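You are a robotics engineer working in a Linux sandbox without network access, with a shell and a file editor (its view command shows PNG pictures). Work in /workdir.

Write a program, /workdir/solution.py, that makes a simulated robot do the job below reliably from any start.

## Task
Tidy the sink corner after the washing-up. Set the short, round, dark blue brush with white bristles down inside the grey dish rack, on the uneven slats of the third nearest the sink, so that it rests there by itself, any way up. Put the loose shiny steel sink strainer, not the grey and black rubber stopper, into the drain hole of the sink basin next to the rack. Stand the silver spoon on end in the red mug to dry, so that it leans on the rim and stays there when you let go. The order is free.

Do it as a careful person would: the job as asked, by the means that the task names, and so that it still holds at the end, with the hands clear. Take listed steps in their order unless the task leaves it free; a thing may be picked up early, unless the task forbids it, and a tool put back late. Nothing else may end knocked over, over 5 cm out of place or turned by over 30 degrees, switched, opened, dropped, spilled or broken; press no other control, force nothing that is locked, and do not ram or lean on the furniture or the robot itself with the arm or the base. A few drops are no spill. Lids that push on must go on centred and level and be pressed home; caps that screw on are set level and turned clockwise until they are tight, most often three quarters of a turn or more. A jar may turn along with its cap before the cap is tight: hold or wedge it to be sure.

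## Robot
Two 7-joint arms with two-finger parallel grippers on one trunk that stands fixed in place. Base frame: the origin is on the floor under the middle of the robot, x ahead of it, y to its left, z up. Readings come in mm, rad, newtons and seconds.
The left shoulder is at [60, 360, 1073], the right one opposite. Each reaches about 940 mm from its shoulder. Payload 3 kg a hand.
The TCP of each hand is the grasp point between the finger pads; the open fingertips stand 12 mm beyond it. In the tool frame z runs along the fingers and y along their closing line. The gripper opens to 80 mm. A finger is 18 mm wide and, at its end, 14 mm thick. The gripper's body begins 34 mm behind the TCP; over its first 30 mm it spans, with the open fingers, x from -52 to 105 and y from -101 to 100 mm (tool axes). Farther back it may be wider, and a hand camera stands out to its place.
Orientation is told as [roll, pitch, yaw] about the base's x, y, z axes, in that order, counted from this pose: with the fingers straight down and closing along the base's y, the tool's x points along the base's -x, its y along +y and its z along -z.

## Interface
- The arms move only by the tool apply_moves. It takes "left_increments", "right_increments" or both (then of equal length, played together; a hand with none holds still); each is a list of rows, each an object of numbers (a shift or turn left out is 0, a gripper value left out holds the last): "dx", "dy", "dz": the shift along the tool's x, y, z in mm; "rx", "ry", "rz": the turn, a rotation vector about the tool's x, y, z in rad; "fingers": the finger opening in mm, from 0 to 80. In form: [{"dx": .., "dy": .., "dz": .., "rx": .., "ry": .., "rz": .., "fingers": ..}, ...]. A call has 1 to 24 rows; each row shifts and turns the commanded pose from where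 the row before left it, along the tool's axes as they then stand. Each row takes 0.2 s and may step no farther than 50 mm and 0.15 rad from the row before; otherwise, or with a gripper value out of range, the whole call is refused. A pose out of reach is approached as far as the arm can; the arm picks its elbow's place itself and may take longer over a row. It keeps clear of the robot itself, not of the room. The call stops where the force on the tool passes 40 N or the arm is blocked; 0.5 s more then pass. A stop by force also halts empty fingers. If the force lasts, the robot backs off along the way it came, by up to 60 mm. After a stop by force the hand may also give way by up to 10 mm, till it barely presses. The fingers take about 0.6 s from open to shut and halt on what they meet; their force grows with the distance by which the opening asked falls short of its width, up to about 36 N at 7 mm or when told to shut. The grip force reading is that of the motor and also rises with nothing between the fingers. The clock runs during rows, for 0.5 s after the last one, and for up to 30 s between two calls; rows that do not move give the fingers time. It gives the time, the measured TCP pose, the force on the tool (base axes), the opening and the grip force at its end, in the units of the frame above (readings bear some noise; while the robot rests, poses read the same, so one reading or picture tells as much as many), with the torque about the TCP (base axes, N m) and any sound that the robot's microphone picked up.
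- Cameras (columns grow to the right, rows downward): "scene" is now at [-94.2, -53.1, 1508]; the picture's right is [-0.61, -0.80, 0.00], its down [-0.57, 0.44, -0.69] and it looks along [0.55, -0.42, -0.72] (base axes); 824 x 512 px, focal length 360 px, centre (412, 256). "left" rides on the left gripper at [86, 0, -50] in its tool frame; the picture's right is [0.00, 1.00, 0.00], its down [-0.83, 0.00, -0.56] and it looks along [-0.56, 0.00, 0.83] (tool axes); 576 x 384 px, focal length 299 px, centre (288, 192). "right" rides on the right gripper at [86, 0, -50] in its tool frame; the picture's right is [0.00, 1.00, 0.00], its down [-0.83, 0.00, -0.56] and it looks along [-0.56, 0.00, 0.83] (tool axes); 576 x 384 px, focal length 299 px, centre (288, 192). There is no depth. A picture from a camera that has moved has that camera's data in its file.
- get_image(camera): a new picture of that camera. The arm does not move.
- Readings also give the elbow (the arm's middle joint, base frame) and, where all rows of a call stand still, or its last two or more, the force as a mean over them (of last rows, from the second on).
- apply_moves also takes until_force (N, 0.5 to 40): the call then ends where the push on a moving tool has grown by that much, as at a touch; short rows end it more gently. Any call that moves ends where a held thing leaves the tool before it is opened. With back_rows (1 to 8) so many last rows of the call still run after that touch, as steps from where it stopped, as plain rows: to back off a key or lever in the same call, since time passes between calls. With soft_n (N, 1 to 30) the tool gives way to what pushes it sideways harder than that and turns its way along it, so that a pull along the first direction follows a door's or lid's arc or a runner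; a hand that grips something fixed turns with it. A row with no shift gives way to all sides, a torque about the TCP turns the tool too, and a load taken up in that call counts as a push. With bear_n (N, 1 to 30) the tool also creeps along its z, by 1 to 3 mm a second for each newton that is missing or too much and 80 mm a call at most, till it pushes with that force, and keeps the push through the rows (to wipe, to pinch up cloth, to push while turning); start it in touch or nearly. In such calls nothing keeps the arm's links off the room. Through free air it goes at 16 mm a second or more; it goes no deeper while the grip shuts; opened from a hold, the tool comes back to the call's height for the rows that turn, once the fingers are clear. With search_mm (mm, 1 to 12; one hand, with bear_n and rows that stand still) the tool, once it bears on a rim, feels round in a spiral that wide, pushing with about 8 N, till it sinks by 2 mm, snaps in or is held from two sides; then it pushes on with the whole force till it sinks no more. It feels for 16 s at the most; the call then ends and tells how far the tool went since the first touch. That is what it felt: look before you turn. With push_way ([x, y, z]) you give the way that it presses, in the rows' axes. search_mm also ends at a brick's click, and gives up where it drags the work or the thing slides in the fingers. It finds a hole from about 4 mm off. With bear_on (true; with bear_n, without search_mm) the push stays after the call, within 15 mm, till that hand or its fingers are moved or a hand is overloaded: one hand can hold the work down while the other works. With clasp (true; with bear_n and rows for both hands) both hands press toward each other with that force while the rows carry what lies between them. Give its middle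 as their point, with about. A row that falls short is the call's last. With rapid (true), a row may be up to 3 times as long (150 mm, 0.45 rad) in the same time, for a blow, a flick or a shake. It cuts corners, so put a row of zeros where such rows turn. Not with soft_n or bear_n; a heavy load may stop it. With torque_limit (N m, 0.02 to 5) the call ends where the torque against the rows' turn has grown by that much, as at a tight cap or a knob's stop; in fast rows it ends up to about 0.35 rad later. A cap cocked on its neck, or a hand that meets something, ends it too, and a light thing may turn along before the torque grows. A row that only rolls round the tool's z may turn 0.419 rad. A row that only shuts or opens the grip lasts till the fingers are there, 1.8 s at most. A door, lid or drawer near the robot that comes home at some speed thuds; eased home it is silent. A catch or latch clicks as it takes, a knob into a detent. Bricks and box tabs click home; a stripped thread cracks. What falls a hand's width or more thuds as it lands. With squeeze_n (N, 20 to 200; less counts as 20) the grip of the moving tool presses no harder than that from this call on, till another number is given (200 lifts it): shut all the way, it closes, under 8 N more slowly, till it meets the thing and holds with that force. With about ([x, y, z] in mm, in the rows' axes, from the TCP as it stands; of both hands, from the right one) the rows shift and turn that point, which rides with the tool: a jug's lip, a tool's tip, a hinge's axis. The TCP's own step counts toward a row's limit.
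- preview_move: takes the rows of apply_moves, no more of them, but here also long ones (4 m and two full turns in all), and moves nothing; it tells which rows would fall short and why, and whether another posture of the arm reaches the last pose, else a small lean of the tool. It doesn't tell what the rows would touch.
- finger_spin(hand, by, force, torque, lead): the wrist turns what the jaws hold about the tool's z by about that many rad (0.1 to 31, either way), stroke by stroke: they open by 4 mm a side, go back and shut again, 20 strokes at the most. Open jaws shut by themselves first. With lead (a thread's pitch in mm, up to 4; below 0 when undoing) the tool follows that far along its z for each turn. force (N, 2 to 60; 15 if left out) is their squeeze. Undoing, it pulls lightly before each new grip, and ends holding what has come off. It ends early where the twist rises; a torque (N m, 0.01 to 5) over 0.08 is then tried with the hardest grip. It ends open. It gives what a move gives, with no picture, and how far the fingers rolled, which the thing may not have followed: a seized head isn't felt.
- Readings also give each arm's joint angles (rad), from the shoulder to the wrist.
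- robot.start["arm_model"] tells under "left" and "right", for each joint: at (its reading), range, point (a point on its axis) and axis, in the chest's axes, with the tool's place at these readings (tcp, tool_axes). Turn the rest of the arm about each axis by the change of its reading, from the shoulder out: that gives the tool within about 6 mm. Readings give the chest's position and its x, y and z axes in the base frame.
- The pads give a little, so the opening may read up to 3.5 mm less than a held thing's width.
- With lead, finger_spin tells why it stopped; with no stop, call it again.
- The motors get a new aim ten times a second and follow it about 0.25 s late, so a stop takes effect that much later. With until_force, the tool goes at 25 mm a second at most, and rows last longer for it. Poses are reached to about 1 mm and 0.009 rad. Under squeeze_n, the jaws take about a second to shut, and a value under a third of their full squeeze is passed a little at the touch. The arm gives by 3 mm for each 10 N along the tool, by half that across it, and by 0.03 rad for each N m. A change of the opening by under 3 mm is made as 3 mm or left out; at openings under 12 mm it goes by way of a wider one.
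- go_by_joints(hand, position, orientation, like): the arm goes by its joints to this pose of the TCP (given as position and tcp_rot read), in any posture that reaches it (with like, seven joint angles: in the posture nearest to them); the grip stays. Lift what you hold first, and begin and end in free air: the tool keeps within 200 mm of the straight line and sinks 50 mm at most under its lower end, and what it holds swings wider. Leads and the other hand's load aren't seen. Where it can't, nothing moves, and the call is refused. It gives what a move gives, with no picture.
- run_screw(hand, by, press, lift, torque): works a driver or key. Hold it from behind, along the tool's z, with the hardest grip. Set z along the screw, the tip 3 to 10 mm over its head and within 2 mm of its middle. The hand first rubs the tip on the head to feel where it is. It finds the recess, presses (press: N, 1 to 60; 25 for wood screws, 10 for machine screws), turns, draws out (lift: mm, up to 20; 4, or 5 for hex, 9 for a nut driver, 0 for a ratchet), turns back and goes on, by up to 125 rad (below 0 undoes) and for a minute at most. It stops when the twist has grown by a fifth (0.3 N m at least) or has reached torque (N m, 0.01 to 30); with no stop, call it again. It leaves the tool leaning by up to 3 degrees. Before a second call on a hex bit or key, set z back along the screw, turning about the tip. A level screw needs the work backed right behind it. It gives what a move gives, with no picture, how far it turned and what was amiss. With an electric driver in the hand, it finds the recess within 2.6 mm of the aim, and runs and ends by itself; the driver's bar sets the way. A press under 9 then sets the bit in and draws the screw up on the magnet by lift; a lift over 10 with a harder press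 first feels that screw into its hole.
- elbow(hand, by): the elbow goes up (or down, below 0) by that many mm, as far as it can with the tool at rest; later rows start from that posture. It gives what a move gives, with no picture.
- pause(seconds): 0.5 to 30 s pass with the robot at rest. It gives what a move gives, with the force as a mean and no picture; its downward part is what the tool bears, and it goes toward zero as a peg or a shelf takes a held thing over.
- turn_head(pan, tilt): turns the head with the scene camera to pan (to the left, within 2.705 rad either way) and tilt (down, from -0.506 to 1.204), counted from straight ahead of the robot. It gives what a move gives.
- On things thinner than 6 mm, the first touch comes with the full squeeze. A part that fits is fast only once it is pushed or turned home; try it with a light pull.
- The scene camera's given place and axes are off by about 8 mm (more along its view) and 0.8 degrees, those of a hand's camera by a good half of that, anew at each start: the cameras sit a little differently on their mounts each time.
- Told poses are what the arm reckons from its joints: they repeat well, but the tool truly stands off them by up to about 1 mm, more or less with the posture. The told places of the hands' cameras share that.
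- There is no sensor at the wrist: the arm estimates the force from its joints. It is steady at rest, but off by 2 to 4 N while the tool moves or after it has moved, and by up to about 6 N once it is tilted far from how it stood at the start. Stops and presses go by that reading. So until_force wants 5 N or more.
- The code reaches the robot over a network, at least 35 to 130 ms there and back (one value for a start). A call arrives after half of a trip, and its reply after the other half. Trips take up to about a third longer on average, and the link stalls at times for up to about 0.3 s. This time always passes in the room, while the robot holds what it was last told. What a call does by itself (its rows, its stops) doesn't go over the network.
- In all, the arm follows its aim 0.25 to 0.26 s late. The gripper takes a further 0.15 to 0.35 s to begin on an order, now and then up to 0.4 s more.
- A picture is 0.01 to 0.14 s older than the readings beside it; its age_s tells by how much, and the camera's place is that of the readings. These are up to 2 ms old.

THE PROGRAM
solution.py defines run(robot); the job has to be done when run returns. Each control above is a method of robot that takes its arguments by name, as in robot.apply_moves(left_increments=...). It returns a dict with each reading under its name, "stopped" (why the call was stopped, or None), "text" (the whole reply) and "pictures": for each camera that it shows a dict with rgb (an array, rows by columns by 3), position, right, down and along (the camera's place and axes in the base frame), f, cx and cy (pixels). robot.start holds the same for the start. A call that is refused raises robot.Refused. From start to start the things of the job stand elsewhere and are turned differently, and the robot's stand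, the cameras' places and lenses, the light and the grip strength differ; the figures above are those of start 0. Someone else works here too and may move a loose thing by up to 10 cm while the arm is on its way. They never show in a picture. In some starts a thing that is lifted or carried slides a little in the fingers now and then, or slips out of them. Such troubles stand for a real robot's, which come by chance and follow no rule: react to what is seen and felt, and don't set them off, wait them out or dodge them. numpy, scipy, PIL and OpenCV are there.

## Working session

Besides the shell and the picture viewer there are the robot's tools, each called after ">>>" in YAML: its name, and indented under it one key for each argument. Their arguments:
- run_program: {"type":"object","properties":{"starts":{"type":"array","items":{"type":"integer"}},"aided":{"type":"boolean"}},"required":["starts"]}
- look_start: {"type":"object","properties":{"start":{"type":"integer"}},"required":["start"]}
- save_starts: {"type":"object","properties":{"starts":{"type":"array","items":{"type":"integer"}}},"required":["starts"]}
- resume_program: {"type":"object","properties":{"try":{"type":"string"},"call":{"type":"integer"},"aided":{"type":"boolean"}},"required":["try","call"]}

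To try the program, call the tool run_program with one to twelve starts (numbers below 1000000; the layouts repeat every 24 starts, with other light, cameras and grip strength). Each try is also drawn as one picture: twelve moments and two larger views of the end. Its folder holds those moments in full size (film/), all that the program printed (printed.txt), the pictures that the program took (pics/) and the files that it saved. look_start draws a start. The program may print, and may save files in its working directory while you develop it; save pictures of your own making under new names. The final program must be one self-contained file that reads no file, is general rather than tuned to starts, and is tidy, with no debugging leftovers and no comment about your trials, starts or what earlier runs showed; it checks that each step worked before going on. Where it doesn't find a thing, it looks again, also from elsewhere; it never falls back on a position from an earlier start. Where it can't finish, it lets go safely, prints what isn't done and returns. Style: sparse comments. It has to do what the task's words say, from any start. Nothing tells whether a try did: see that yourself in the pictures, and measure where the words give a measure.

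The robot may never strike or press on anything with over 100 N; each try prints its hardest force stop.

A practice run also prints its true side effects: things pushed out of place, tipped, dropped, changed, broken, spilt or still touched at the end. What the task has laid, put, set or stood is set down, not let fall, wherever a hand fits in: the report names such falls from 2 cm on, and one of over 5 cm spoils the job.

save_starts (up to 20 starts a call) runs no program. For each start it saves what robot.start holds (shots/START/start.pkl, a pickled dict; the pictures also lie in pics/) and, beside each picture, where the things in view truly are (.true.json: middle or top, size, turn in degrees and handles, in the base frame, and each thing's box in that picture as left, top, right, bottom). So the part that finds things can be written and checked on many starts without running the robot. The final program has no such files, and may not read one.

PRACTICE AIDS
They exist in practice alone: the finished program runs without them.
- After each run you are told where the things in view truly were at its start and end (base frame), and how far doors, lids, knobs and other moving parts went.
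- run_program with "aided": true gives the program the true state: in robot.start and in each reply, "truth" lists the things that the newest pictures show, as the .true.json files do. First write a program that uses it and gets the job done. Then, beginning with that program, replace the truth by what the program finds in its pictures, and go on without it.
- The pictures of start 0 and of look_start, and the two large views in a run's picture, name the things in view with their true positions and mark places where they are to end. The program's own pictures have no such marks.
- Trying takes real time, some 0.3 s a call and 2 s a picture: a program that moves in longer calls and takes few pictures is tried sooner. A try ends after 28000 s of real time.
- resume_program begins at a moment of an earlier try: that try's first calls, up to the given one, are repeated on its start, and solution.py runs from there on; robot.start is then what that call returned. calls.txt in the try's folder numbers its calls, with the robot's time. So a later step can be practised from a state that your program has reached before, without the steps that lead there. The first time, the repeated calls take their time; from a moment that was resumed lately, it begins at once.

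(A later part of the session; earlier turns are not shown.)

View /tmp/a.png

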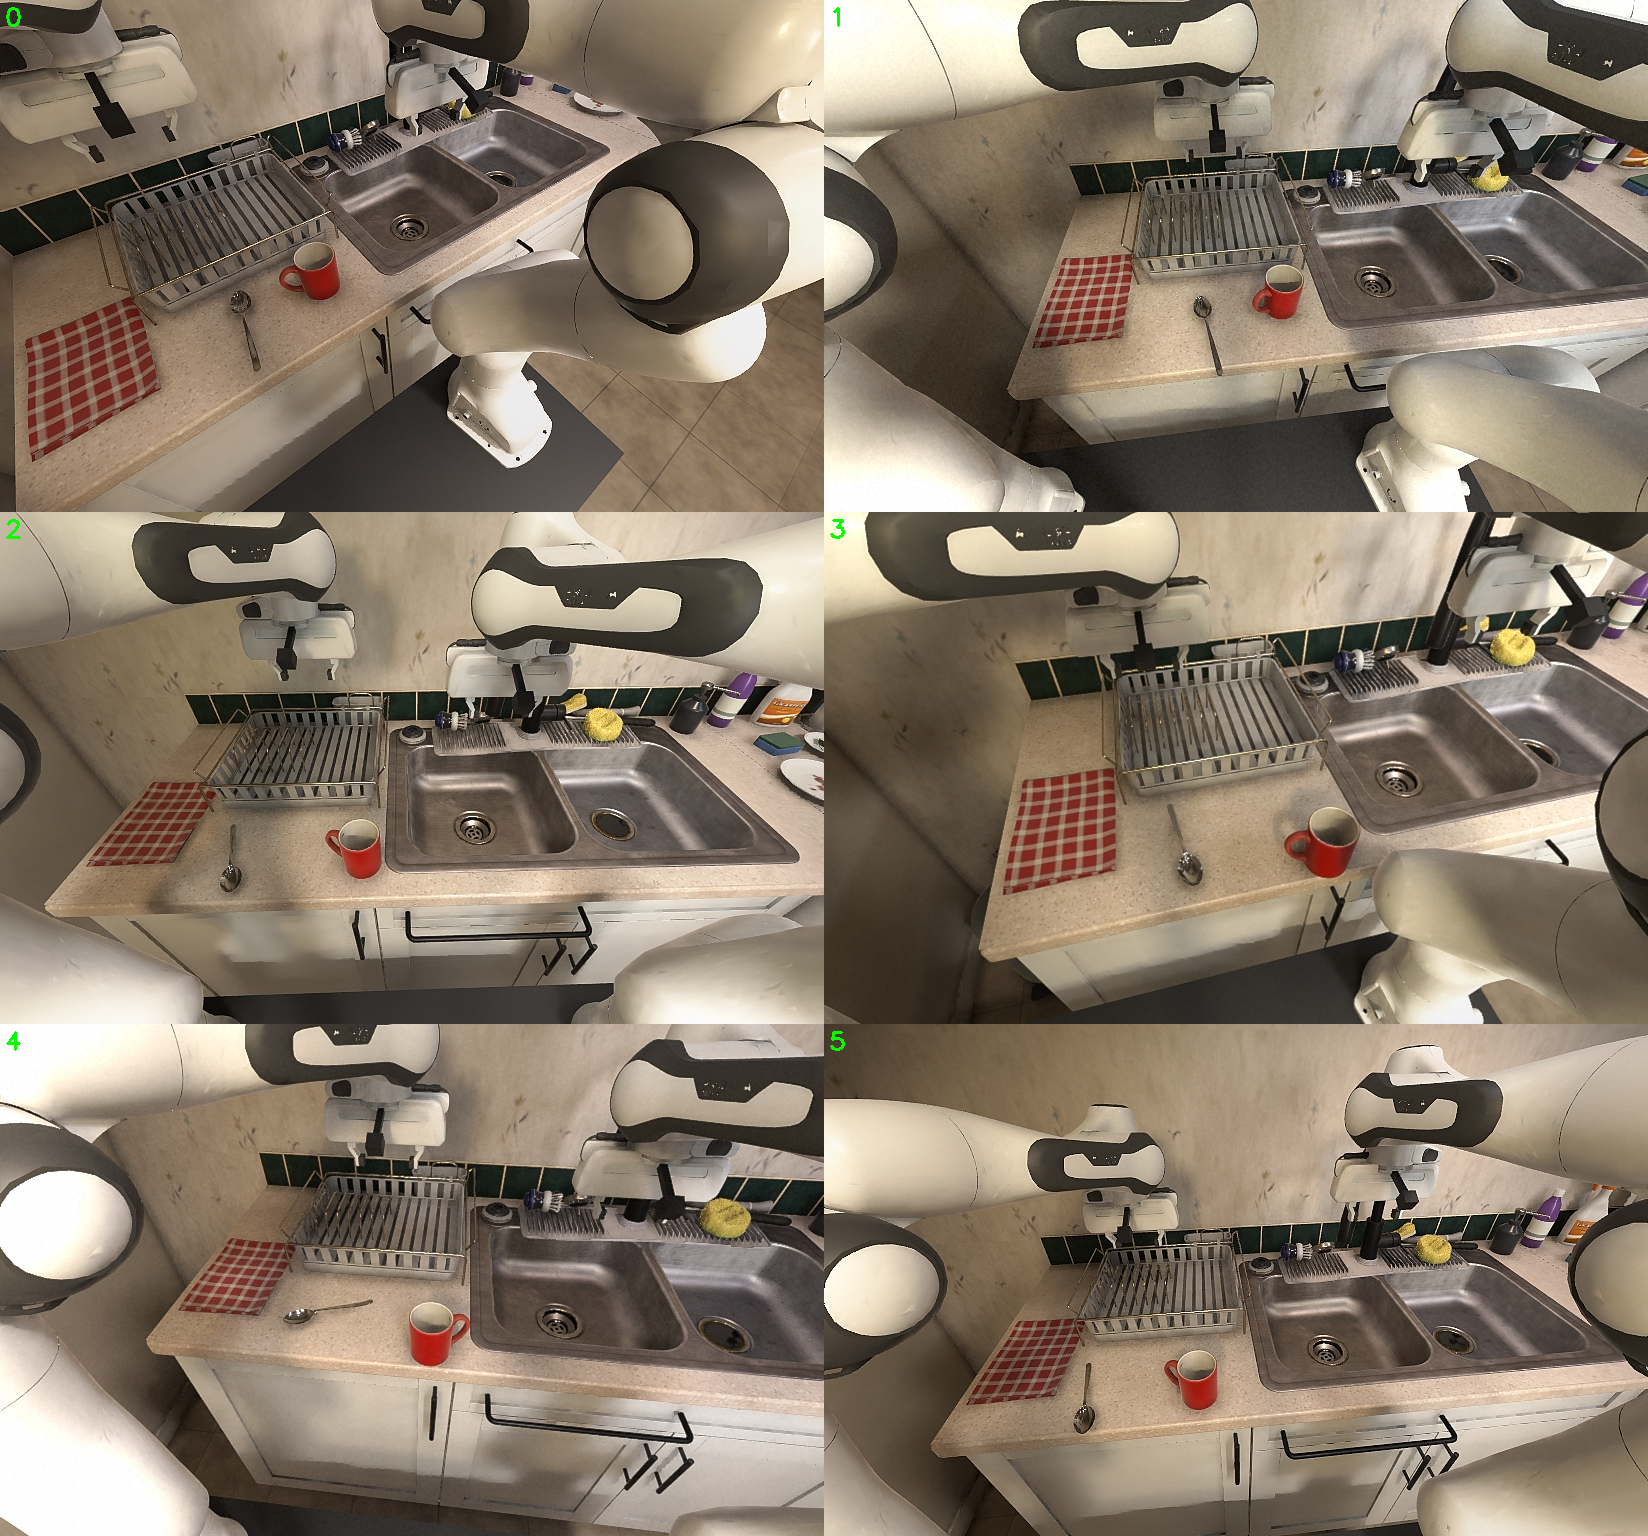

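View /tmp/b.png

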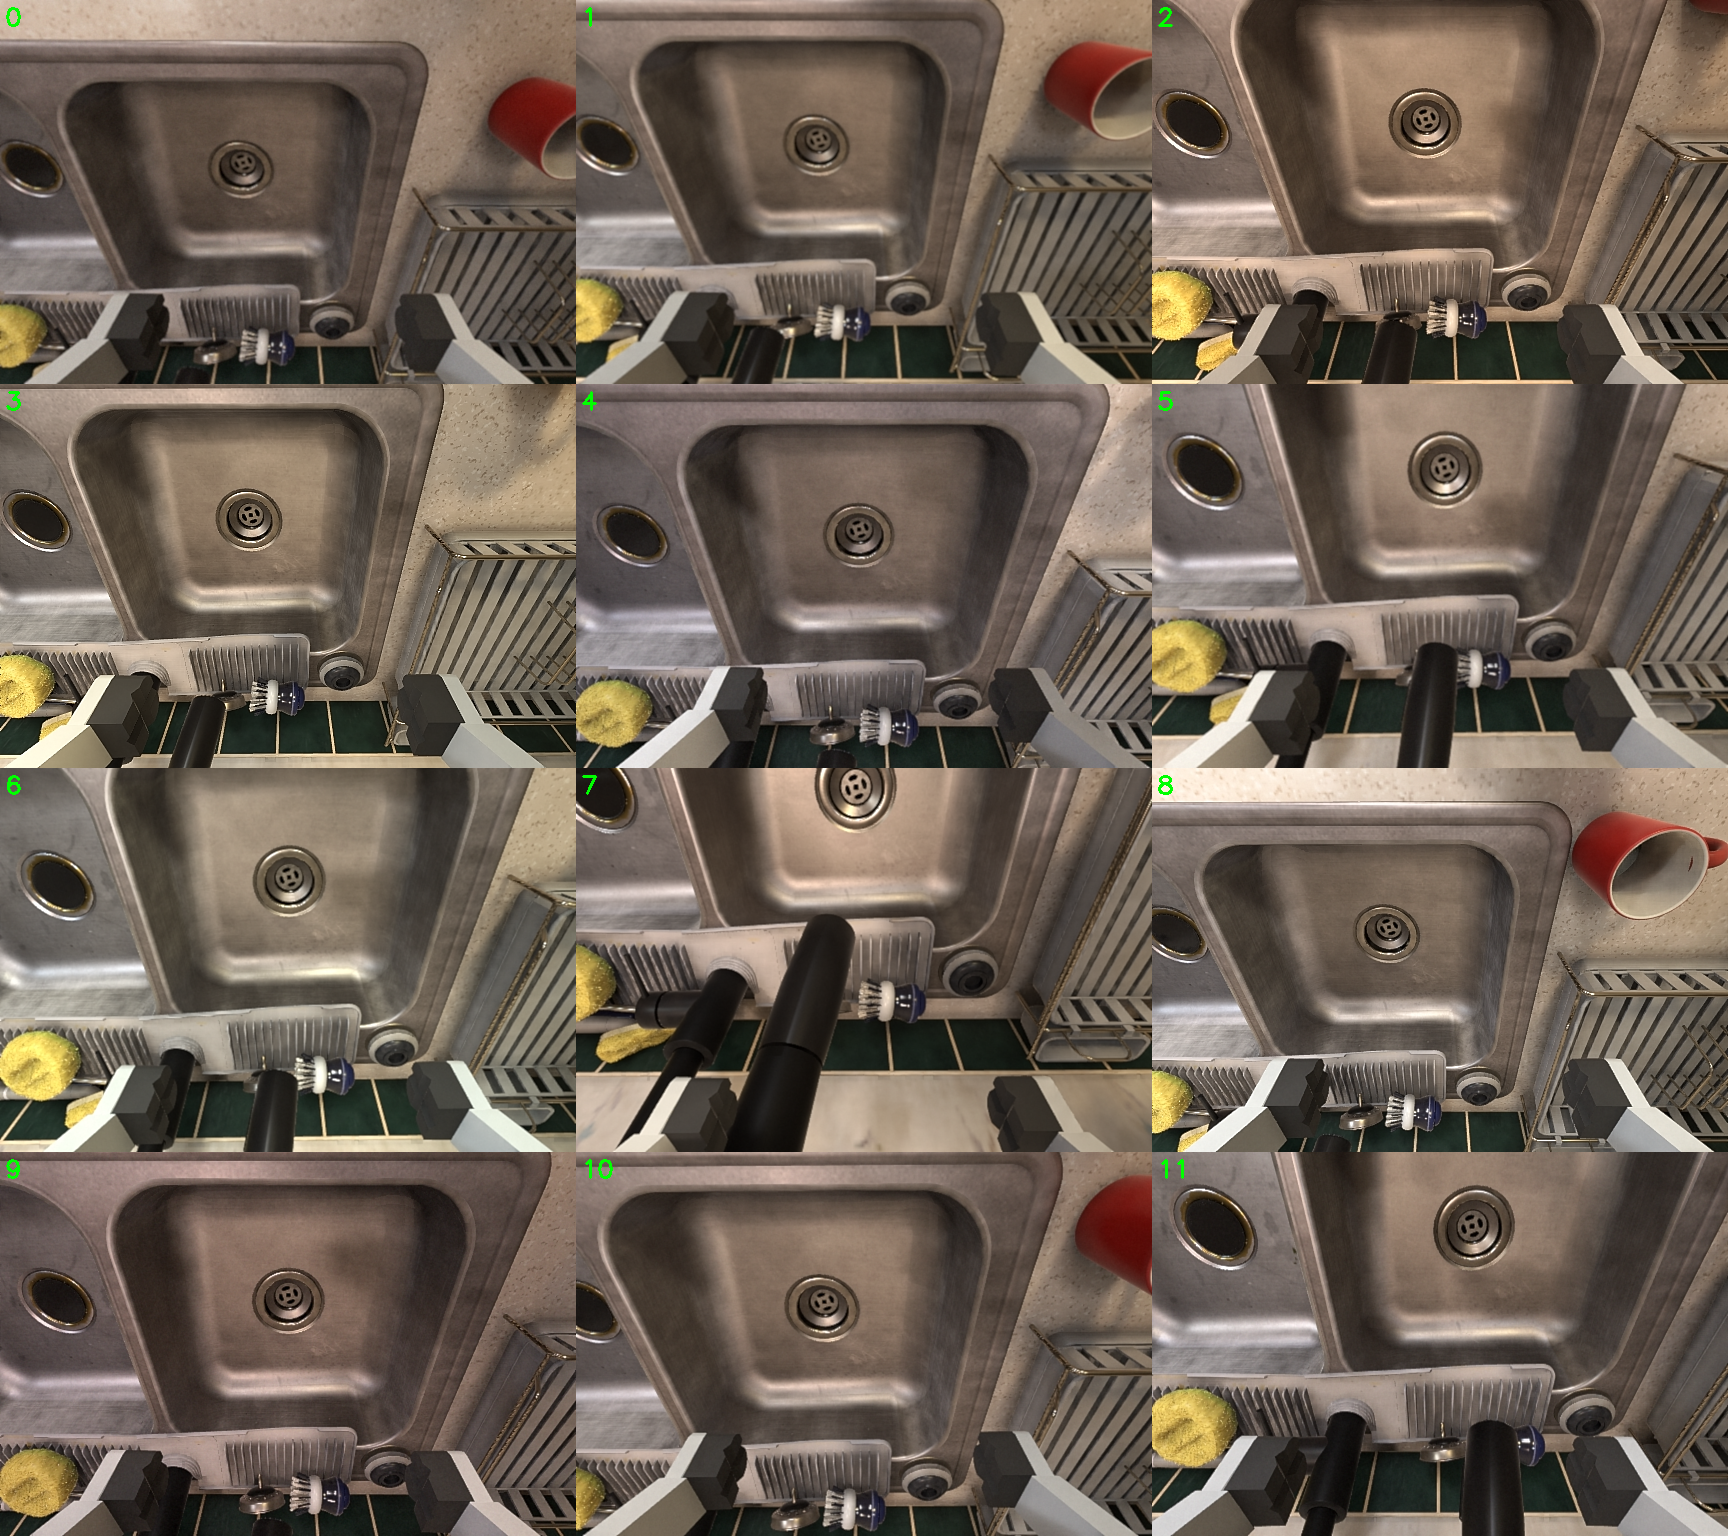

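```bash
cd /workdir; cat > lib.py <<'E'
import numpy as np, pickle, os
from scipy.spatial.transform import Rotation as Rot
R0=np.diag([-1.,1,-1])
def rpy2R(a): return Rot.from_euler('xyz',a).as_matrix()@R0
def R2rpy(R): return Rot.from_matrix(R@R0).as_euler('xyz')
def ori(yaw=0,tilt=0,spin=0,roll=0):
    # degrees; tilt>0 points fingers forward along yaw
    return Rot.from_euler('z',yaw,degrees=True).as_matrix()@Rot.from_euler('y',-tilt,degrees=True).as_matrix()@Rot.from_euler('x',roll,degrees=True).as_matrix()@Rot.from_euler('z',spin,degrees=True).as_matrix()@R0
class Bot:
    def __init__(s,robot):
        s.r=robot; s.last=robot.start; s.n=0; s.log=[]
    def pose(s,h): return np.array(s.last[h+'_position']),rpy2R(s.last[h+'_tcp_rot'])
    def upd(s,r):
        s.last={**s.last,**r}; return r
    def rows(s,h,way,step=45,turn=0.13,fingers=None):
        p,R=s.pose(h); rows=[]
        for q,Q in way:
            q=np.array(q,float); Q=R if Q is None else Q
            rv=Rot.from_matrix(R.T@Q).as_rotvec()
            n=max(1,int(np.ceil(max(np.linalg.norm(q-p)/step,np.linalg.norm(rv)/turn))))
            d=(q-p)/n
            for i in range(n):
                l=R.T@d
                row=dict(zip(['dx','dy','dz','rx','ry','rz'],map(float,[*l,*(rv/n)])))
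                if fingers is not None: row['fingers']=fingers
                rows.append(row); R=R@Rot.from_rotvec(rv/n).as_matrix()
            p=q
        return rows
    def go(s,h,way,step=45,turn=0.13,fingers=None,**kw):
        rows=s.rows(h,way,step,turn,fingers)
        for i in range(0,len(rows),24):
            r=s.upd(s.r.apply_moves(**{h+'_increments':rows[i:i+24]},**kw))
            if r['stopped']: print('STOP',r['stopped']); break
        p,R=s.pose(h)
        print(h,'at',p,np.degrees(R2rpy(R)).round(1),'err',(p-way[-1][0]).round(1),'q',s.last[h+'_joint angles'],'F',s.last[h+'_wrist_force'],'w',s.last[h+'_gripper_width'])
        return r
    def pic(s,c,name=None):
        r=s.r.get_image(camera=c); s.upd(r)
        s.log.append((name or c,r)); return r['pictures'][c]
    def save(s,f='log.pkl'): pickle.dump(s.log,open(f,'wb'))
E
cat > solution.py <<'E'
import sys,os
print(os.getcwd(),os.listdir('.'))
sys.path.insert(0,'/workdir')
from lib import *
def run(robot):
    b=Bot(robot)
    print([x for x in dir(robot) if not x.startswith('_')])
    r=b.go('right',[((300,-200,1200),ori(0,0))])
    print(r['text']); print(r.keys(), r['pictures'].keys())
    b.go('right',[((380,-200,1150),ori(0,45))]); b.pic('right')
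    b.go('right',[((420,-550,1150),ori(35,45))]); b.pic('right')
    b.go('right',[((650,-650,1150),ori(70,45))]); b.pic('right')
    b.go('right',[((350,-650,1150),ori(0,0))])
    b.go('left',[((620,150,1200),ori(-50,45))]); b.pic('left')
    b.go('left',[((760,100,1200),ori(-80,45))]); b.pic('left')
    b.go('left',[((500,350,1200),ori(0,0)),((350,600,1200),ori(0,0))])
    r=robot.turn_head(pan=-0.2,tilt=0.55); b.upd(r); print(r['text'],r['pictures'].keys())
    b.pic('scene')
    b.save()
E
```

```text
(no output)
```

>>> run_program:
  starts: [2]
  aided: true

```text
start 2: the program ran to its end; ended at 22 s after 15 calls; force stops 0; side effects: none; picture: runs/003_start2/film.png
truly, at the start (base frame, mm): palm brush middle [817.0, -152.0, 958.0], turned -6.0 degrees; dish rack top [669.0, 164.0, 941.0], turned -90.0 degrees; basket strainer middle [821.0, -245.0, 951.0], turned -89.0 degrees; basket drain hole top [559.0, -199.0, 728.0], turned -90.0 degrees; spoon middle [369.0, 368.0, 919.0], turned -160.0 degrees; pull-down spray head middle [636.0, -219.0, 1147.0], slid to -0.0 (shut 0.0, open 75.0); dish rack middle [689.0, 264.0, 979.0], turned -90.0 degrees; mug middle [350.0, 107.0, 957.0], turned 72.0 degrees; rack cutlery cup middle [862.0, 142.0, 969.0], turned -90.0 degrees; disposer stopper middle [792.0, -26.0, 930.0], turned -90.0 degrees
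truly, at the end (base frame, mm): palm brush middle [817.0, -152.0, 958.0], turned -6.0 degrees; dish rack top [669.0, 164.0, 941.0], turned -90.0 degrees; basket strainer middle [821.0, -245.0, 951.0], turned -89.0 degrees; basket drain hole top [559.0, -199.0, 728.0], turned -90.0 degrees; spoon middle [369.0, 368.0, 919.0], turned -160.0 degrees; tea towel middle [481.0, 575.0, 913.0], its own corners [[355.0, 665.0, 911.0], [353.0, 659.0, 913.0], [363.0, 660.0, 914.0], [364.0, 663.0, 916.0]], 26% lying open
truly, parts that move: pull-down spray head slides from 0 (shut) to 75 (open) mm: -0 at the start, -0 to -0 on the way, -0 at the end; spray button slides from 0 (shut) to 2 (open) mm: -0 at the start, -0 to -0 on the way, -0 at the end; tap spout turns from -45 (shut) to 48 (open) degrees: -45.1 at the start, -45.1 to -45.1 on the way, -45.1 at the end; tap lever turns from 0 (shut) to 42 (open) degrees: -0 at the start, -0 to -0 on the way, -0 at the end; tap heat knob turns from 0 (shut) to 90 (open) degrees: -0 at the start, -0 to -0 on the way, -0 at the end; soap pump slides from 0 (shut) to 13 (open) mm: -0 at the start, -0 to -0 on the way, -0 at the end; brush soap button slides from 0 (shut) to 6 (open) mm: -0 at the start, -0 to -0 on the way, -0 at the end

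right joints allow a turn about the tool's z of: [2.793, -5.411]
chest position: [0.2, 0.2, 1073.2]
chest axes: [[1.0, 0.0, -0.0003], [0.0, 1.0, -0.0002], [0.0003, 0.0002, 1.0]]
head pan, tilt: [-0.03, 0.696]
dict_keys(['stopped', 'text', 't', 'left_position', 'left_tcp_rot', 'left_wrist_force', 'left_torque', 'left_gripper_width', 'left_gripper_force', 'left_joint angles', 'left_elbow', 'right_position', 'right_tcp_rot', 'right_wrist_force', 'right_torque', 'right_gripper_width', 'right_gripper_force', 'right_joint angles', 'right_elbow', "right joints allow a turn about the tool's z of", 'chest position', 'chest axes', 'head pan, tilt', 'truth', 'pictures']) dict_keys([])
right at [ 379.2 -200.  1150.2] [  0.  -44.5  -0.2] err [-0.8  0.   0.2] q [0.22, -1.084, 0.368, 2.953, -0.063, 0.545, 0.564] F [2.1, 1.6, 1.4] w 79.9
right at [ 421.5 -549.3 1148.8] [ -0.  -45.4  35.4] err [ 1.5  0.7 -1.2] q [0.555, -1.342, -1.068, 2.595, -0.564, 0.956, -0.674] F [1.4, -0.5, 0.7] w 79.9
right at [ 648.8 -653.  1151.2] [ -0.3 -44.6  70.1] err [-1.2 -3.   1.2] q [1.602, -1.208, -1.475, 1.363, -0.475, 1.531, -1.304] F [1.2, 0.7, 1.0] w 79.9
right at [ 351.2 -648.3 1150.2] [0.1 0.  0. ] err [1.2 1.7 0.2] q [0.41, -0.862, -0.888, 2.293, -0.63, 1.501, -0.213] F [0.5, 0.5, -1.8] w 79.9
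left at [ 620.2  149.9 1200.8] [  0.2 -45.  -50.1] err [ 0.2 -0.1  0.8] q [0.405, -0.185, -0.087, 2.178, 0.724, 0.569, -1.065] F [-0.7, 1.5, -0.1] w 79.9
left at [ 759.2  100.4 1198.9] [ -0.3 -44.8 -80.2] err [-0.8  0.4 -1.1] q [0.298, 0.44, -0.129, 1.309, 0.846, 1.211, -1.45] F [-1.7, 1.5, -0.1] w 79.9
left at [ 348.4  596.8 1197.1] [-0.4 -0.2  0.2] err [-1.6 -3.2 -2.9] q [0.003, -0.7, -0.511, 2.3, -0.312, 1.478, -0.368] F [0.7, -0.7, -0.7] w 79.9
t: 22.0
left_position: [348.0, 597.0, 1197.2]
left_tcp_rot: [-0.006, -0.002, 0.005]
left_wrist_force: [-0.1, -0.4, -0.4]
left_torque: [-0.02, -0.04, -0.16]
left_gripper_width: 79.9
left_gripper_force: 0.0
left_joint angles: [0.002, -0.698, -0.51, 2.3, -0.316, 1.48, -0.367]
left_elbow: [-87.9, 401.0, 1361.0]
right_position: [351.2, -648.4, 1150.2]
right_tcp_rot: [0.002, 0.0, 0.0]
right_wrist_force: [0.7, 1.2, 0.4]
right_torque: [-0.21, 0.1, -0.12]
right_gripper_width: 79.9
right_gripper_force: 0.0
right_joint angles: [0.41, -0.862, -0.887, 2.293, -0.63, 1.501, -0.213]
right_elbow: [-103.0, -501.1, 1318.1]
chest position: [-0.1, -0.0, 1073.2]
chest axes: [[1.0, 0.0, 0.0], [0.0, 1.0, 0.0], [0.0, 0.0, 1.0]]
head pan, tilt: [-0.201, 0.552] dict_keys([])
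```

```bash
cd /workdir; ls -R runs/003_start2; head -c 2500 runs/003_start2/printed.txt; cat runs/003_start2/calls.txt; ls
```

```text
runs/003_start2:
calls.txt
film
film.png
log.pkl
pics
printed.txt
solution.py

runs/003_start2/film:
00_0s.png
01_0s.png
02_6s.png
03_6s.png
04_12s.png
05_12s.png
06_21s.png
07_21s.png
08_22s.png
09_22s.png
10_22s.png
11_22s.png

runs/003_start2/pics:
000_left.json
000_left.png
000_right.json
000_right.png
000_scene.json
000_scene.png
003_right.json
003_right.png
006_right.json
006_right.png
008_right.json
008_right.png
012_left.json
012_left.png
014_left.json
014_left.png
018_scene.json
018_scene.png
/workdir/runs/003_start2 ['.link', 'solution.py', 'printed.txt', 'pics']
['Refused', 'start']
right at [ 300.3 -199.9 1199.7] [ 0.  -0.3  0. ] err [ 0.3  0.1 -0.3] q [0.349, -0.881, 0.157, 2.478, 0.119, 1.534, 0.445] F [1.1, 1.1, -0.5] w 79.9
t: 1.4
left_position: [561.3, 187.3, 1232.1]
left_tcp_rot: [0.0, 0.0, 0.0]
left_wrist_force: [-0.7, -1.2, -0.8]
left_torque: [0.05, -0.09, -0.12]
left_gripper_width: 79.9
left_gripper_force: 0.1
left_joint angles: [0.195, -0.098, 0.129, 1.766, 0.012, 1.471, 0.323]
left_elbow: [108.0, 339.9, 1394.9]
right_position: [300.3, -199.9, 1199.7]
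right_tcp_rot: [0.0, -0.005, 0.0]
right_wrist_force: [1.1, 1.1, -0.5]
right_torque: [-0.07, 0.16, 0.07]
right_gripper_width: 79.9
right_gripper_force: 0.1
right_joint angles: [0.349, -0.881, 0.157, 2.478, 0.119, 1.534, 0.445]
right_elbow: [-125.1, -414.0, 1336.9]
right joints allow a turn about the tool's z of: [2.793, -5.411]
chest position: [0.2, 0.2, 1073.2]
chest axes: [[1.0, 0.0, -0.0003], [0.0, 1.0, -0.0002], [0.0003, 0.0002, 1.0]]
head pan, tilt: [-0.03, 0.696]
dict_keys(['stopped', 'text', 't', 'left_position', 'left_tcp_rot', 'left_wrist_force', 'left_torque', 'left_gripper_width', 'left_gripper_force', 'left_joint angles', 'left_elbow', 'right_position', 'right_tcp_rot', 'right_wrist_force', 'right_torque', 'right_gripper_width', 'right_gripper_force', 'right_joint angles', 'right_elbow', "right joints allow a turn about the tool's z of", 'chest position', 'chest axes', 'head pan, tilt', 'truth', 'pictures']) dict_keys([])
right at [ 379.2 -200.  1150.2] [  0.  -44.5  -0.2] err [-0.8  0.   0.2] q [0.22, -1.084, 0.368, 2.953, -0.063, 0.545, 0.564] F [2.1, 1.6, 1.4] w 79.9
right at [ 421.5 -549.3 1148.8] [ -0.  -45.4  35.4] err [ 1.5  0.7 -1.2] q [0.555, -1.342, -1.068, 2.595, -0.564, 0.956, -0.674] F [1.4, -0.5, 0.7] w 79.9
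right at [ 648.8 -653.  1151.2] [ -0.3 -44.6  70.1] err [-1.2 -3.   1.2] q [1.602, -1.208, -1.475, 1.363, -0.475, 1.531, -1.304] F [1.2, 0.7, 1.0] w 79.9
right at [ 351.2 -648.3 1150.2] [0.1 0.  0. ] err [1.2 1.7 0.2] q [0.41, -0.862, -0.888, 2.293, -0.63, 1.501, -0.213] F [0.5, 0.5, -1.8] w 79.9
left at [ 620.2  149.9 1200.8] [  0.2 -45.  -50.1] err [ 0.2 -0.1  0.8] q [0.405, -0.185, -0.087, 2.178, 0.724, 0.569, -1.065] F [-0.7, 1.5, -0.1] w 79.9
left at [ 759.2  100.4 1198.9] [ -0.3 -44.8 -80.2] err [-0.8  0.4 -1.1] q [0.298, 0.44, -0.129, 1.309, 0.846, 1.211, -1.45] F [-1.7, 1.5, -0.1] w 79.9
left at [ 348.4  596.8 1197.1] [-0.4 -0.2  0.2] err [-1.6 -3.1 1.4 s apply_moves
2 3.3 s apply_moves
3 3.4 s get_image
4 5.9 s apply_moves
5 6.0 s get_image
6 8.5 s apply_moves
7 8.6 s get_image
8 12.2 s apply_moves
9 14.6 s apply_moves
10 14.6 s get_image
11 16.2 s apply_moves
12 16.2 s get_image
13 20.9 s apply_moves
14 22.0 s turn_head
15 22.1 s get_image
__pycache__
lib.py
mont.py
pics
runs
shots
solution.py
start0
tab.py
```

View /workdir/runs/003_start2/film.png

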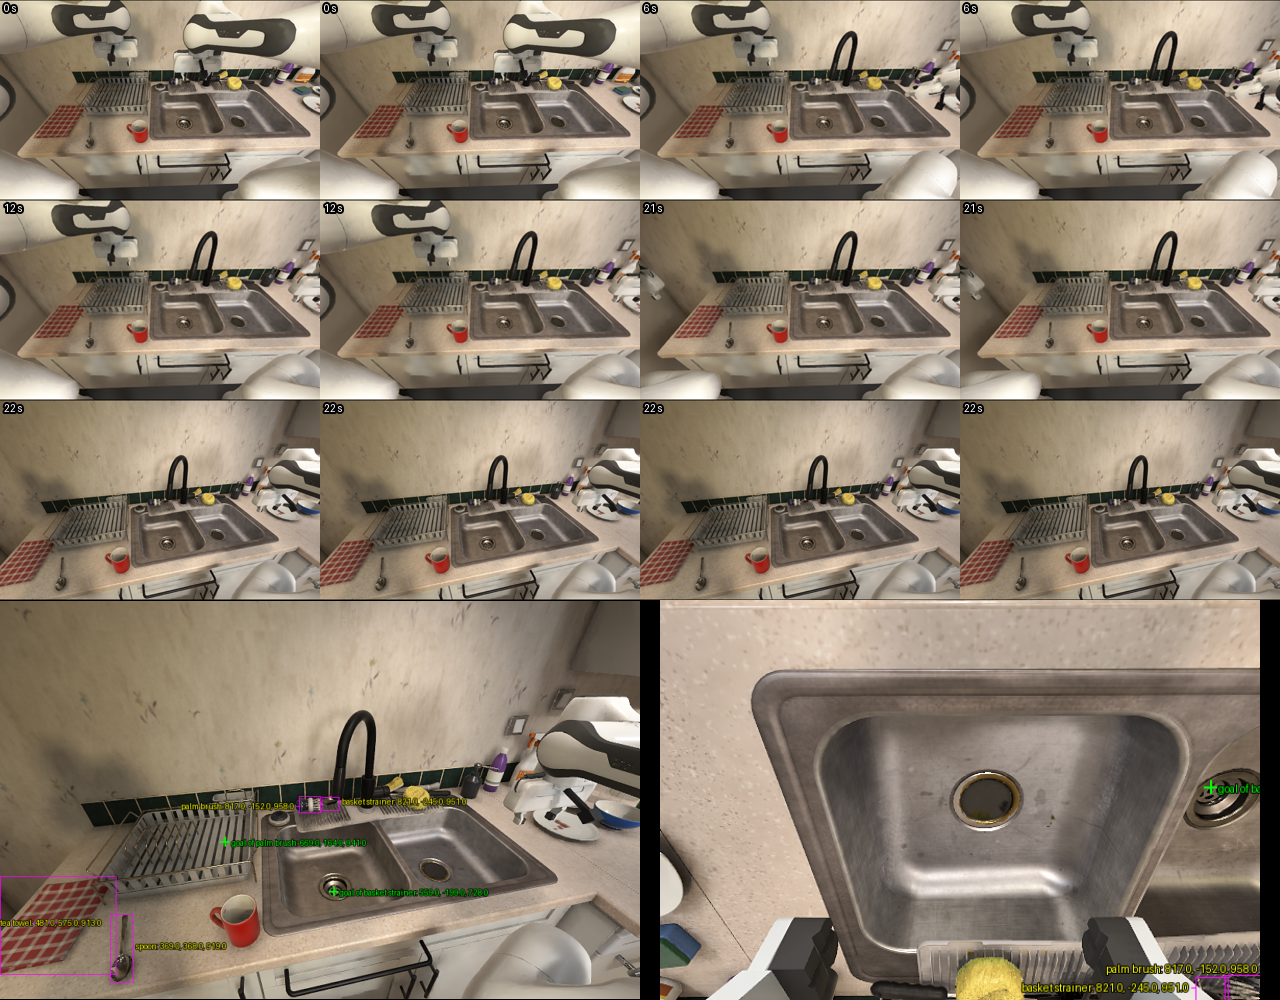

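```bash
cd /workdir; cat > sheet.py <<'E'
import sys,cv2,numpy as np,glob
def sheet(fs,out='/tmp/a.png',cols=3,flip=True,scale=1):
    ims=[]
    for f in fs:
        im=cv2.imread(f)
        if 'scene' in f: im=cv2.resize(im,(576,384),interpolation=cv2.INTER_AREA)
        elif flip: im=im[::-1,::-1].copy()
        if scale!=1: im=cv2.resize(im,None,fx=scale,fy=scale,interpolation=cv2.INTER_CUBIC)
        cv2.putText(im,f.split('/')[-1][:-4],(5,15),0,0.5,(0,255,0),1)
        ims.append(im)
    while len(ims)%cols: ims.append(ims[0]*0)
    cv2.imwrite(out,np.vstack([np.hstack(ims[i:i+cols]) for i in range(0,len(ims),cols)]))
if __name__=='__main__':
    sheet(sys.argv[2:],cols=int(sys.argv[1]))
E
python3 sheet.py 3 runs/003_start2/pics/0{03,06,08,12,14,18}*.png
```

```text
(no output)
```

View /tmp/a.png

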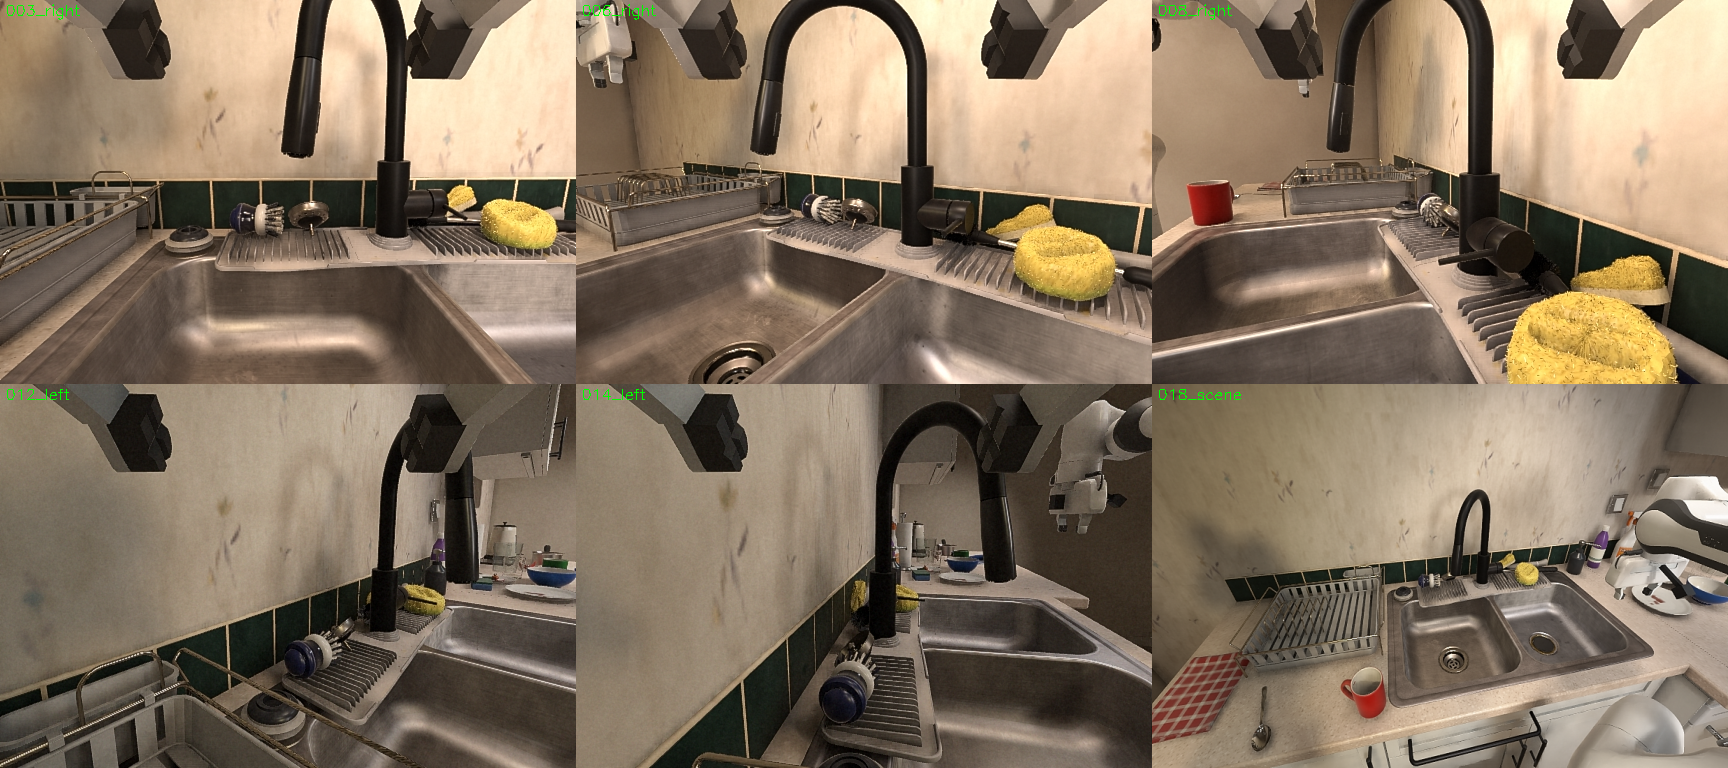

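```bash
cd /workdir; cat > geo.py <<'E'
import json,numpy as np,cv2
def load(f):
    f=f.replace('.png','')
    c=json.load(open(f+'.json')); c={k:(np.array(v) if isinstance(v,list) else v) for k,v in c.items()}
    c['rgb']=cv2.imread(f+'.png')[:,:,::-1].copy(); return c
def ray(c,u,v):
    d=c['along']+c['right']*(u-c['cx'])/c['f']+c['down']*(v-c['cy'])/c['f']; return d/np.linalg.norm(d)
def proj(c,P):
    d=np.asarray(P,float)-c['position']; z=d@c['along']
    return np.stack([c['cx']+c['f']*(d@c['right'])/z,c['cy']+c['f']*(d@c['down'])/z],-1)
def onz(c,u,v,z):
    d=ray(c,u,v); return c['position']+d*(z-c['position'][2])/d[2]
def tri(obs):
    A=np.zeros((3,3));b=np.zeros(3)
    for c,u,v in obs:
        d=ray(c,u,v); M=np.eye(3)-np.outer(d,d); A+=M;b+=M@c['position']
    P=np.linalg.solve(A,b)
    return P.round(1),[np.round(proj(c,P)-(u,v),1).tolist() for c,u,v in obs]
def ortho(c,z,x0,x1,y0,y1,s=1.):
    xs=np.arange(x1,x0,-s); ys=np.arange(y1,y0,-s)
    X,Y=np.meshgrid(xs,ys,indexing='ij'); uv=proj(c,np.stack([X,Y,X*0+z],-1)).astype(np.float32)-0.5
    return cv2.remap(c['rgb'],uv[...,0],uv[...,1],cv2.INTER_CUBIC)
E
python3 - <<'E'
from geo import *
C={n:load(f'/workdir/runs/003_start2/pics/{n}') for n in ['003_right','006_right','008_right','012_left','014_left','018_scene']}
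def o(n,x,y):
    i=list(C).index(n); x-=576*(i%3); y-=384*(i//3)
    return (C[n],576-x,384-y)
D=np.array([559,-199,0])
def show(name,obs):
    P,e=tri(obs); print(name,P,P-D,e)
show('head tip',[o('003_right',297,155),o('006_right',763,152),o('008_right',1338,150),o('012_left',462,581),o('014_left',1000,579)])
show('head top',[o('003_right',308,59),o('006_right',773,80),o('008_right',1345,86),o('014_left',992,500)])
show('col top',[o('003_right',394,162),o('006_right',917,167),o('008_right',1480,175),o('012_left',385,570),o('014_left',883,572)])
show('col base',[o('003_right',393,236),o('006_right',917,243),o('008_right',1479,268),o('012_left',383,629),o('014_left',883,635)])
show('arc top',[o('014_left',942,412),(C['018_scene'],(1478-1152)*824/576,(493-384)*512/384)])
for n,x,y in [('012_left',265,673),('012_left',229,690),('014_left',790,700)]:
    c,u,v=o(n,x,y); print(onz(c,u,v,910)-D)
ims=[]
for n,(x,y) in zip(C,[(285,220),(835,210),(1440,212),(320,650),(848,680)]):
    c,u,v=o(n,x,y); im=c['rgb'][int(v)-50:int(v)+50,int(u)-70:int(u)+70][::-1,::-1,::-1]
    ims.append(cv2.resize(im,None,fx=4,fy=4,interpolation=cv2.INTER_CUBIC))
ims.append(ims[0]*0)
cv2.imwrite('/tmp/a.png',np.vstack([np.hstack(ims[:3]),np.hstack(ims[3:])]))
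E
```

```text
head tip [ 630.7 -210.9 1097.8] [  71.7  -11.9 1097.8] [[0.7, -1.7], [-0.1, -1.9], [-0.6, -0.3], [0.1, 2.5], [-1.0, 1.5]]
head top [ 645.5 -224.8 1202.3] [  86.5  -25.8 1202.3] [[-0.6, -4.4], [-0.1, -3.0], [0.3, 1.9], [-1.2, 4.6]]
col top [ 804.1 -386.8 1070.9] [ 245.1 -187.8 1070.9] [[0.2, -2.1], [0.4, -1.7], [0.6, -0.4], [-0.0, 1.9], [0.5, 1.4]]
col base [ 803.3 -392.   937.3] [ 244.3 -193.   937.3] [[1.2, -1.0], [0.3, -1.9], [1.2, -1.2], [0.2, 1.7], [0.8, 1.7]]
arc top [ 710.1 -312.6 1335.7] [ 151.1 -113.6 1335.7] [[0.6, 2.4], [0.4, 1.4]]
[339.69802107  81.96751721 910.        ]
[346.1675167  155.93835014 910.        ]
[356.74140055  21.07093432 910.        ]
```

View /tmp/a.png

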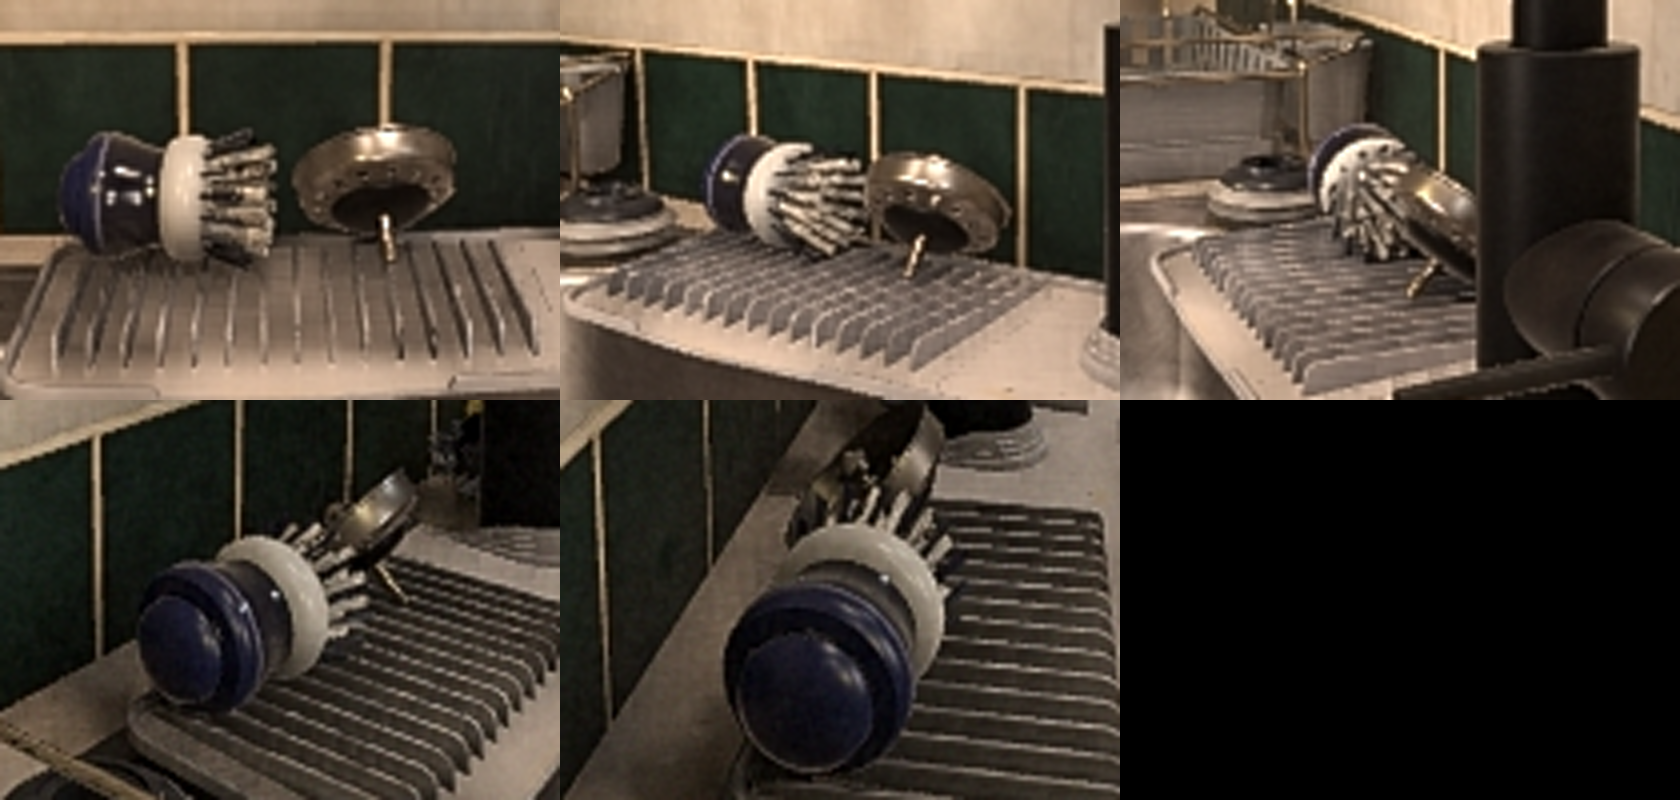

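```bash
cd /workdir; cat > kin.py <<'E'
import numpy as np
from scipy.spatial.transform import Rotation as Rot
def unit(v): v=np.asarray(v,float); return v/np.linalg.norm(v,axis=-1,keepdims=True)
def skew(a): return np.array([[0,-a[2],a[1]],[a[2],0,-a[0]],[-a[1],a[0],0.]])
class Kin:
    def __init__(s,start,h):
        m=start['arm_model'][h]; c=np.array(start['chest position']); A=np.array(start['chest axes']).T
        s.at=np.array(m['at']); s.lim=np.array(m['range'])
        s.P=np.array(m['point'])@A.T+c; s.A=unit(np.array(m['axis'])@A.T)
        s.tcp=A@np.array(m['tcp'])+c; U,_,V=np.linalg.svd(A@np.array(m['tool_axes']).T); s.R=U@V
        s.K=np.array([skew(a) for a in s.A]); s.K2=s.K@s.K
        P=s.P; f=s.A[4]*np.sign(s.A[4]@(P[4]-P[3])); j=s.A[5]*(1 if h=='right' else -1); z=s.R[:,2]
        S=[(3,P[3]+s.A[3]*k,62) for k in (-45,0,45)]
        S+=[(2,P[0]+(P[2]-P[0])*k,62) for k in (.4,.6,.8)]
        S+=[(4,P[4]-f*a+j*b,r) for a,b,r in [(330,0,58),(280,0,58),(235,0,58),(195,15,56),(160,35,52),(120,62,44),(80,75,44),(40,80,48),(0,80,52)]]
        S+=[(5,P[4],54),(5,(P[4]+P[6])/2,52)]+[(5,P[6]+z*k,48) for k in (-38,0,35)]
        T=lambda x,y,zz:s.tcp+s.R@[x,y,zz]
        S+=[(6,T(0,0,-128),50),(6,T(55,0,-125),32),(6,T(-55,0,-125),32)]
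        S+=[(6,T(0,y,-90),34) for y in (-70,-35,0,35,70)]
        S+=[(6,T(0,y,-58),27) for y in (-77,-51,-26,0,26,51,77)]
        S+=[(6,T(86,0,-52),22),(6,T(55,0,-70),18)]
        s.sl=np.array([a for a,_,_ in S]); s.sc=np.array([a for _,a,_ in S]); s.sr=np.array([a for _,_,a in S],float)
    def chain(s,q):
        d=np.asarray(q)-s.at
        E=np.eye(3)+np.sin(d)[:,None,None]*s.K+(1-np.cos(d))[:,None,None]*s.K2
        Rs=np.empty((7,3,3)); ts=np.empty((7,3)); R=np.eye(3); t=np.zeros(3)
        for i in range(7):
            t=t+R@(s.P[i]-E[i]@s.P[i]); R=R@E[i]; Rs[i]=R; ts[i]=t
        return Rs,ts
    def fk(s,q):
        Rs,ts=s.chain(q); p=Rs[6]@s.tcp+ts[6]
        ax=np.einsum('nij,nj->ni',Rs,s.A); pt=np.einsum('nij,nj->ni',Rs,s.P)+ts
        J=np.vstack([np.cross(ax,p-pt).T/1000,ax.T])
        return p,Rs[6]@s.R,J
    def spheres(s,q):
        Rs,ts=s.chain(q); return np.einsum('nij,nj->ni',Rs[s.sl],s.sc)+ts[s.sl],s.sr
    def ik(s,p,R,q,it=30):
        q=np.array(q,float)
        for _ in range(it):
            a,B,J=s.fk(q); e=np.r_[(p-a)/1000,Rot.from_matrix(R@B.T).as_rotvec()]
            if np.abs(e).max()<2e-4: return q,True
            dq=J.T@np.linalg.solve(J@J.T+1e-4*np.eye(6),e); dq*=min(1,.4/np.abs(dq).max())
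            q=np.clip(q+dq,s.lim[:,0],s.lim[:,1])
        return q,False
E
python3 - <<'E'
import pickle,cv2
from kin import *; from geo import *
from lib import *
ims=[]
for st in (2,5):
    d=pickle.load(open(f'shots/{st}/start.pkl','rb')); c=d['pictures']['scene']; im=cv2.resize(c['rgb'][:,:,::-1],None,fx=2,fy=2)
    for h in ('left','right'):
        k=Kin(d,h); C,r=k.spheres(d[h+'_joint angles'])
        for P,rr in zip(C,r):
            z=(P-c['position'])@c['along']
            if z<200: continue
            n=unit(P-c['position']); a=unit(np.cross(n,[0,0,1])); b=np.cross(n,a); t=np.linspace(0,6.3,30)[:,None]
            cv2.polylines(im,[(proj(c,P+rr*(a*np.cos(t)+b*np.sin(t)))*2).astype(np.int32)],True,(0,255,0),1)
    ims.append(im[:520])
cv2.imwrite('/tmp/a.png',np.vstack(ims))
d=pickle.load(open('shots/2/start.pkl','rb'))
k=Kin(d,'right'); q=np.array(d['right_joint angles']); p,R,_=k.fk(q)
for (P,Q),qa in [(((300,-200,1200),ori(0,0)),[0.349, -0.881, 0.157, 2.478, 0.119, 1.534, 0.445]),(((380,-200,1150),ori(0,45)),[0.22, -1.084, 0.368, 2.953, -0.063, 0.545, 0.564]),(((420,-550,1150),ori(35,45)),[0.555, -1.342, -1.068, 2.595, -0.564, 0.956, -0.674]),(((650,-650,1150),ori(70,45)),[1.602, -1.208, -1.475, 1.363, -0.475, 1.531, -1.304]),(((350,-650,1150),ori(0,0)),[0.41, -0.862, -0.888, 2.293, -0.63, 1.501, -0.213])]:
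    rv=Rot.from_matrix(R.T@Q).as_rotvec()
    for t in np.linspace(0,1,30): q,ok=k.ik(p+(np.array(P)-p)*t,R@Rot.from_rotvec(rv*t).as_matrix(),q)
    print(q.round(3),qa,ok); q=np.array(qa); p,R,_=k.fk(q); print(p)
E
```

```text
[ 0.356 -0.877  0.152  2.476  0.117  1.537  0.449] [0.349, -0.881, 0.157, 2.478, 0.119, 1.534, 0.445] True
[ 299.99818689 -200.03917612 1200.15129065]
[ 0.22  -1.085  0.367  2.959 -0.069  0.528  0.565] [0.22, -1.084, 0.368, 2.953, -0.063, 0.545, 0.564] True
[ 379.2370293  -199.93858196 1150.10142632]
[ 0.413 -1.136 -0.987  2.618 -0.286  0.866 -0.879] [0.555, -1.342, -1.068, 2.595, -0.564, 0.956, -0.674] True
[ 421.26287651 -549.78347506 1149.44587134]
[ 1.608 -1.221 -1.467  1.363 -0.484  1.533 -1.294] [1.602, -1.208, -1.475, 1.363, -0.475, 1.531, -1.304] True
[ 648.1572756  -653.3625945  1151.12633694]
[ 0.409 -0.865 -0.89   2.295 -0.635  1.5   -0.214] [0.41, -0.862, -0.888, 2.293, -0.63, 1.501, -0.213] True
[ 350.93153294 -648.76350278 1150.57866667]
```

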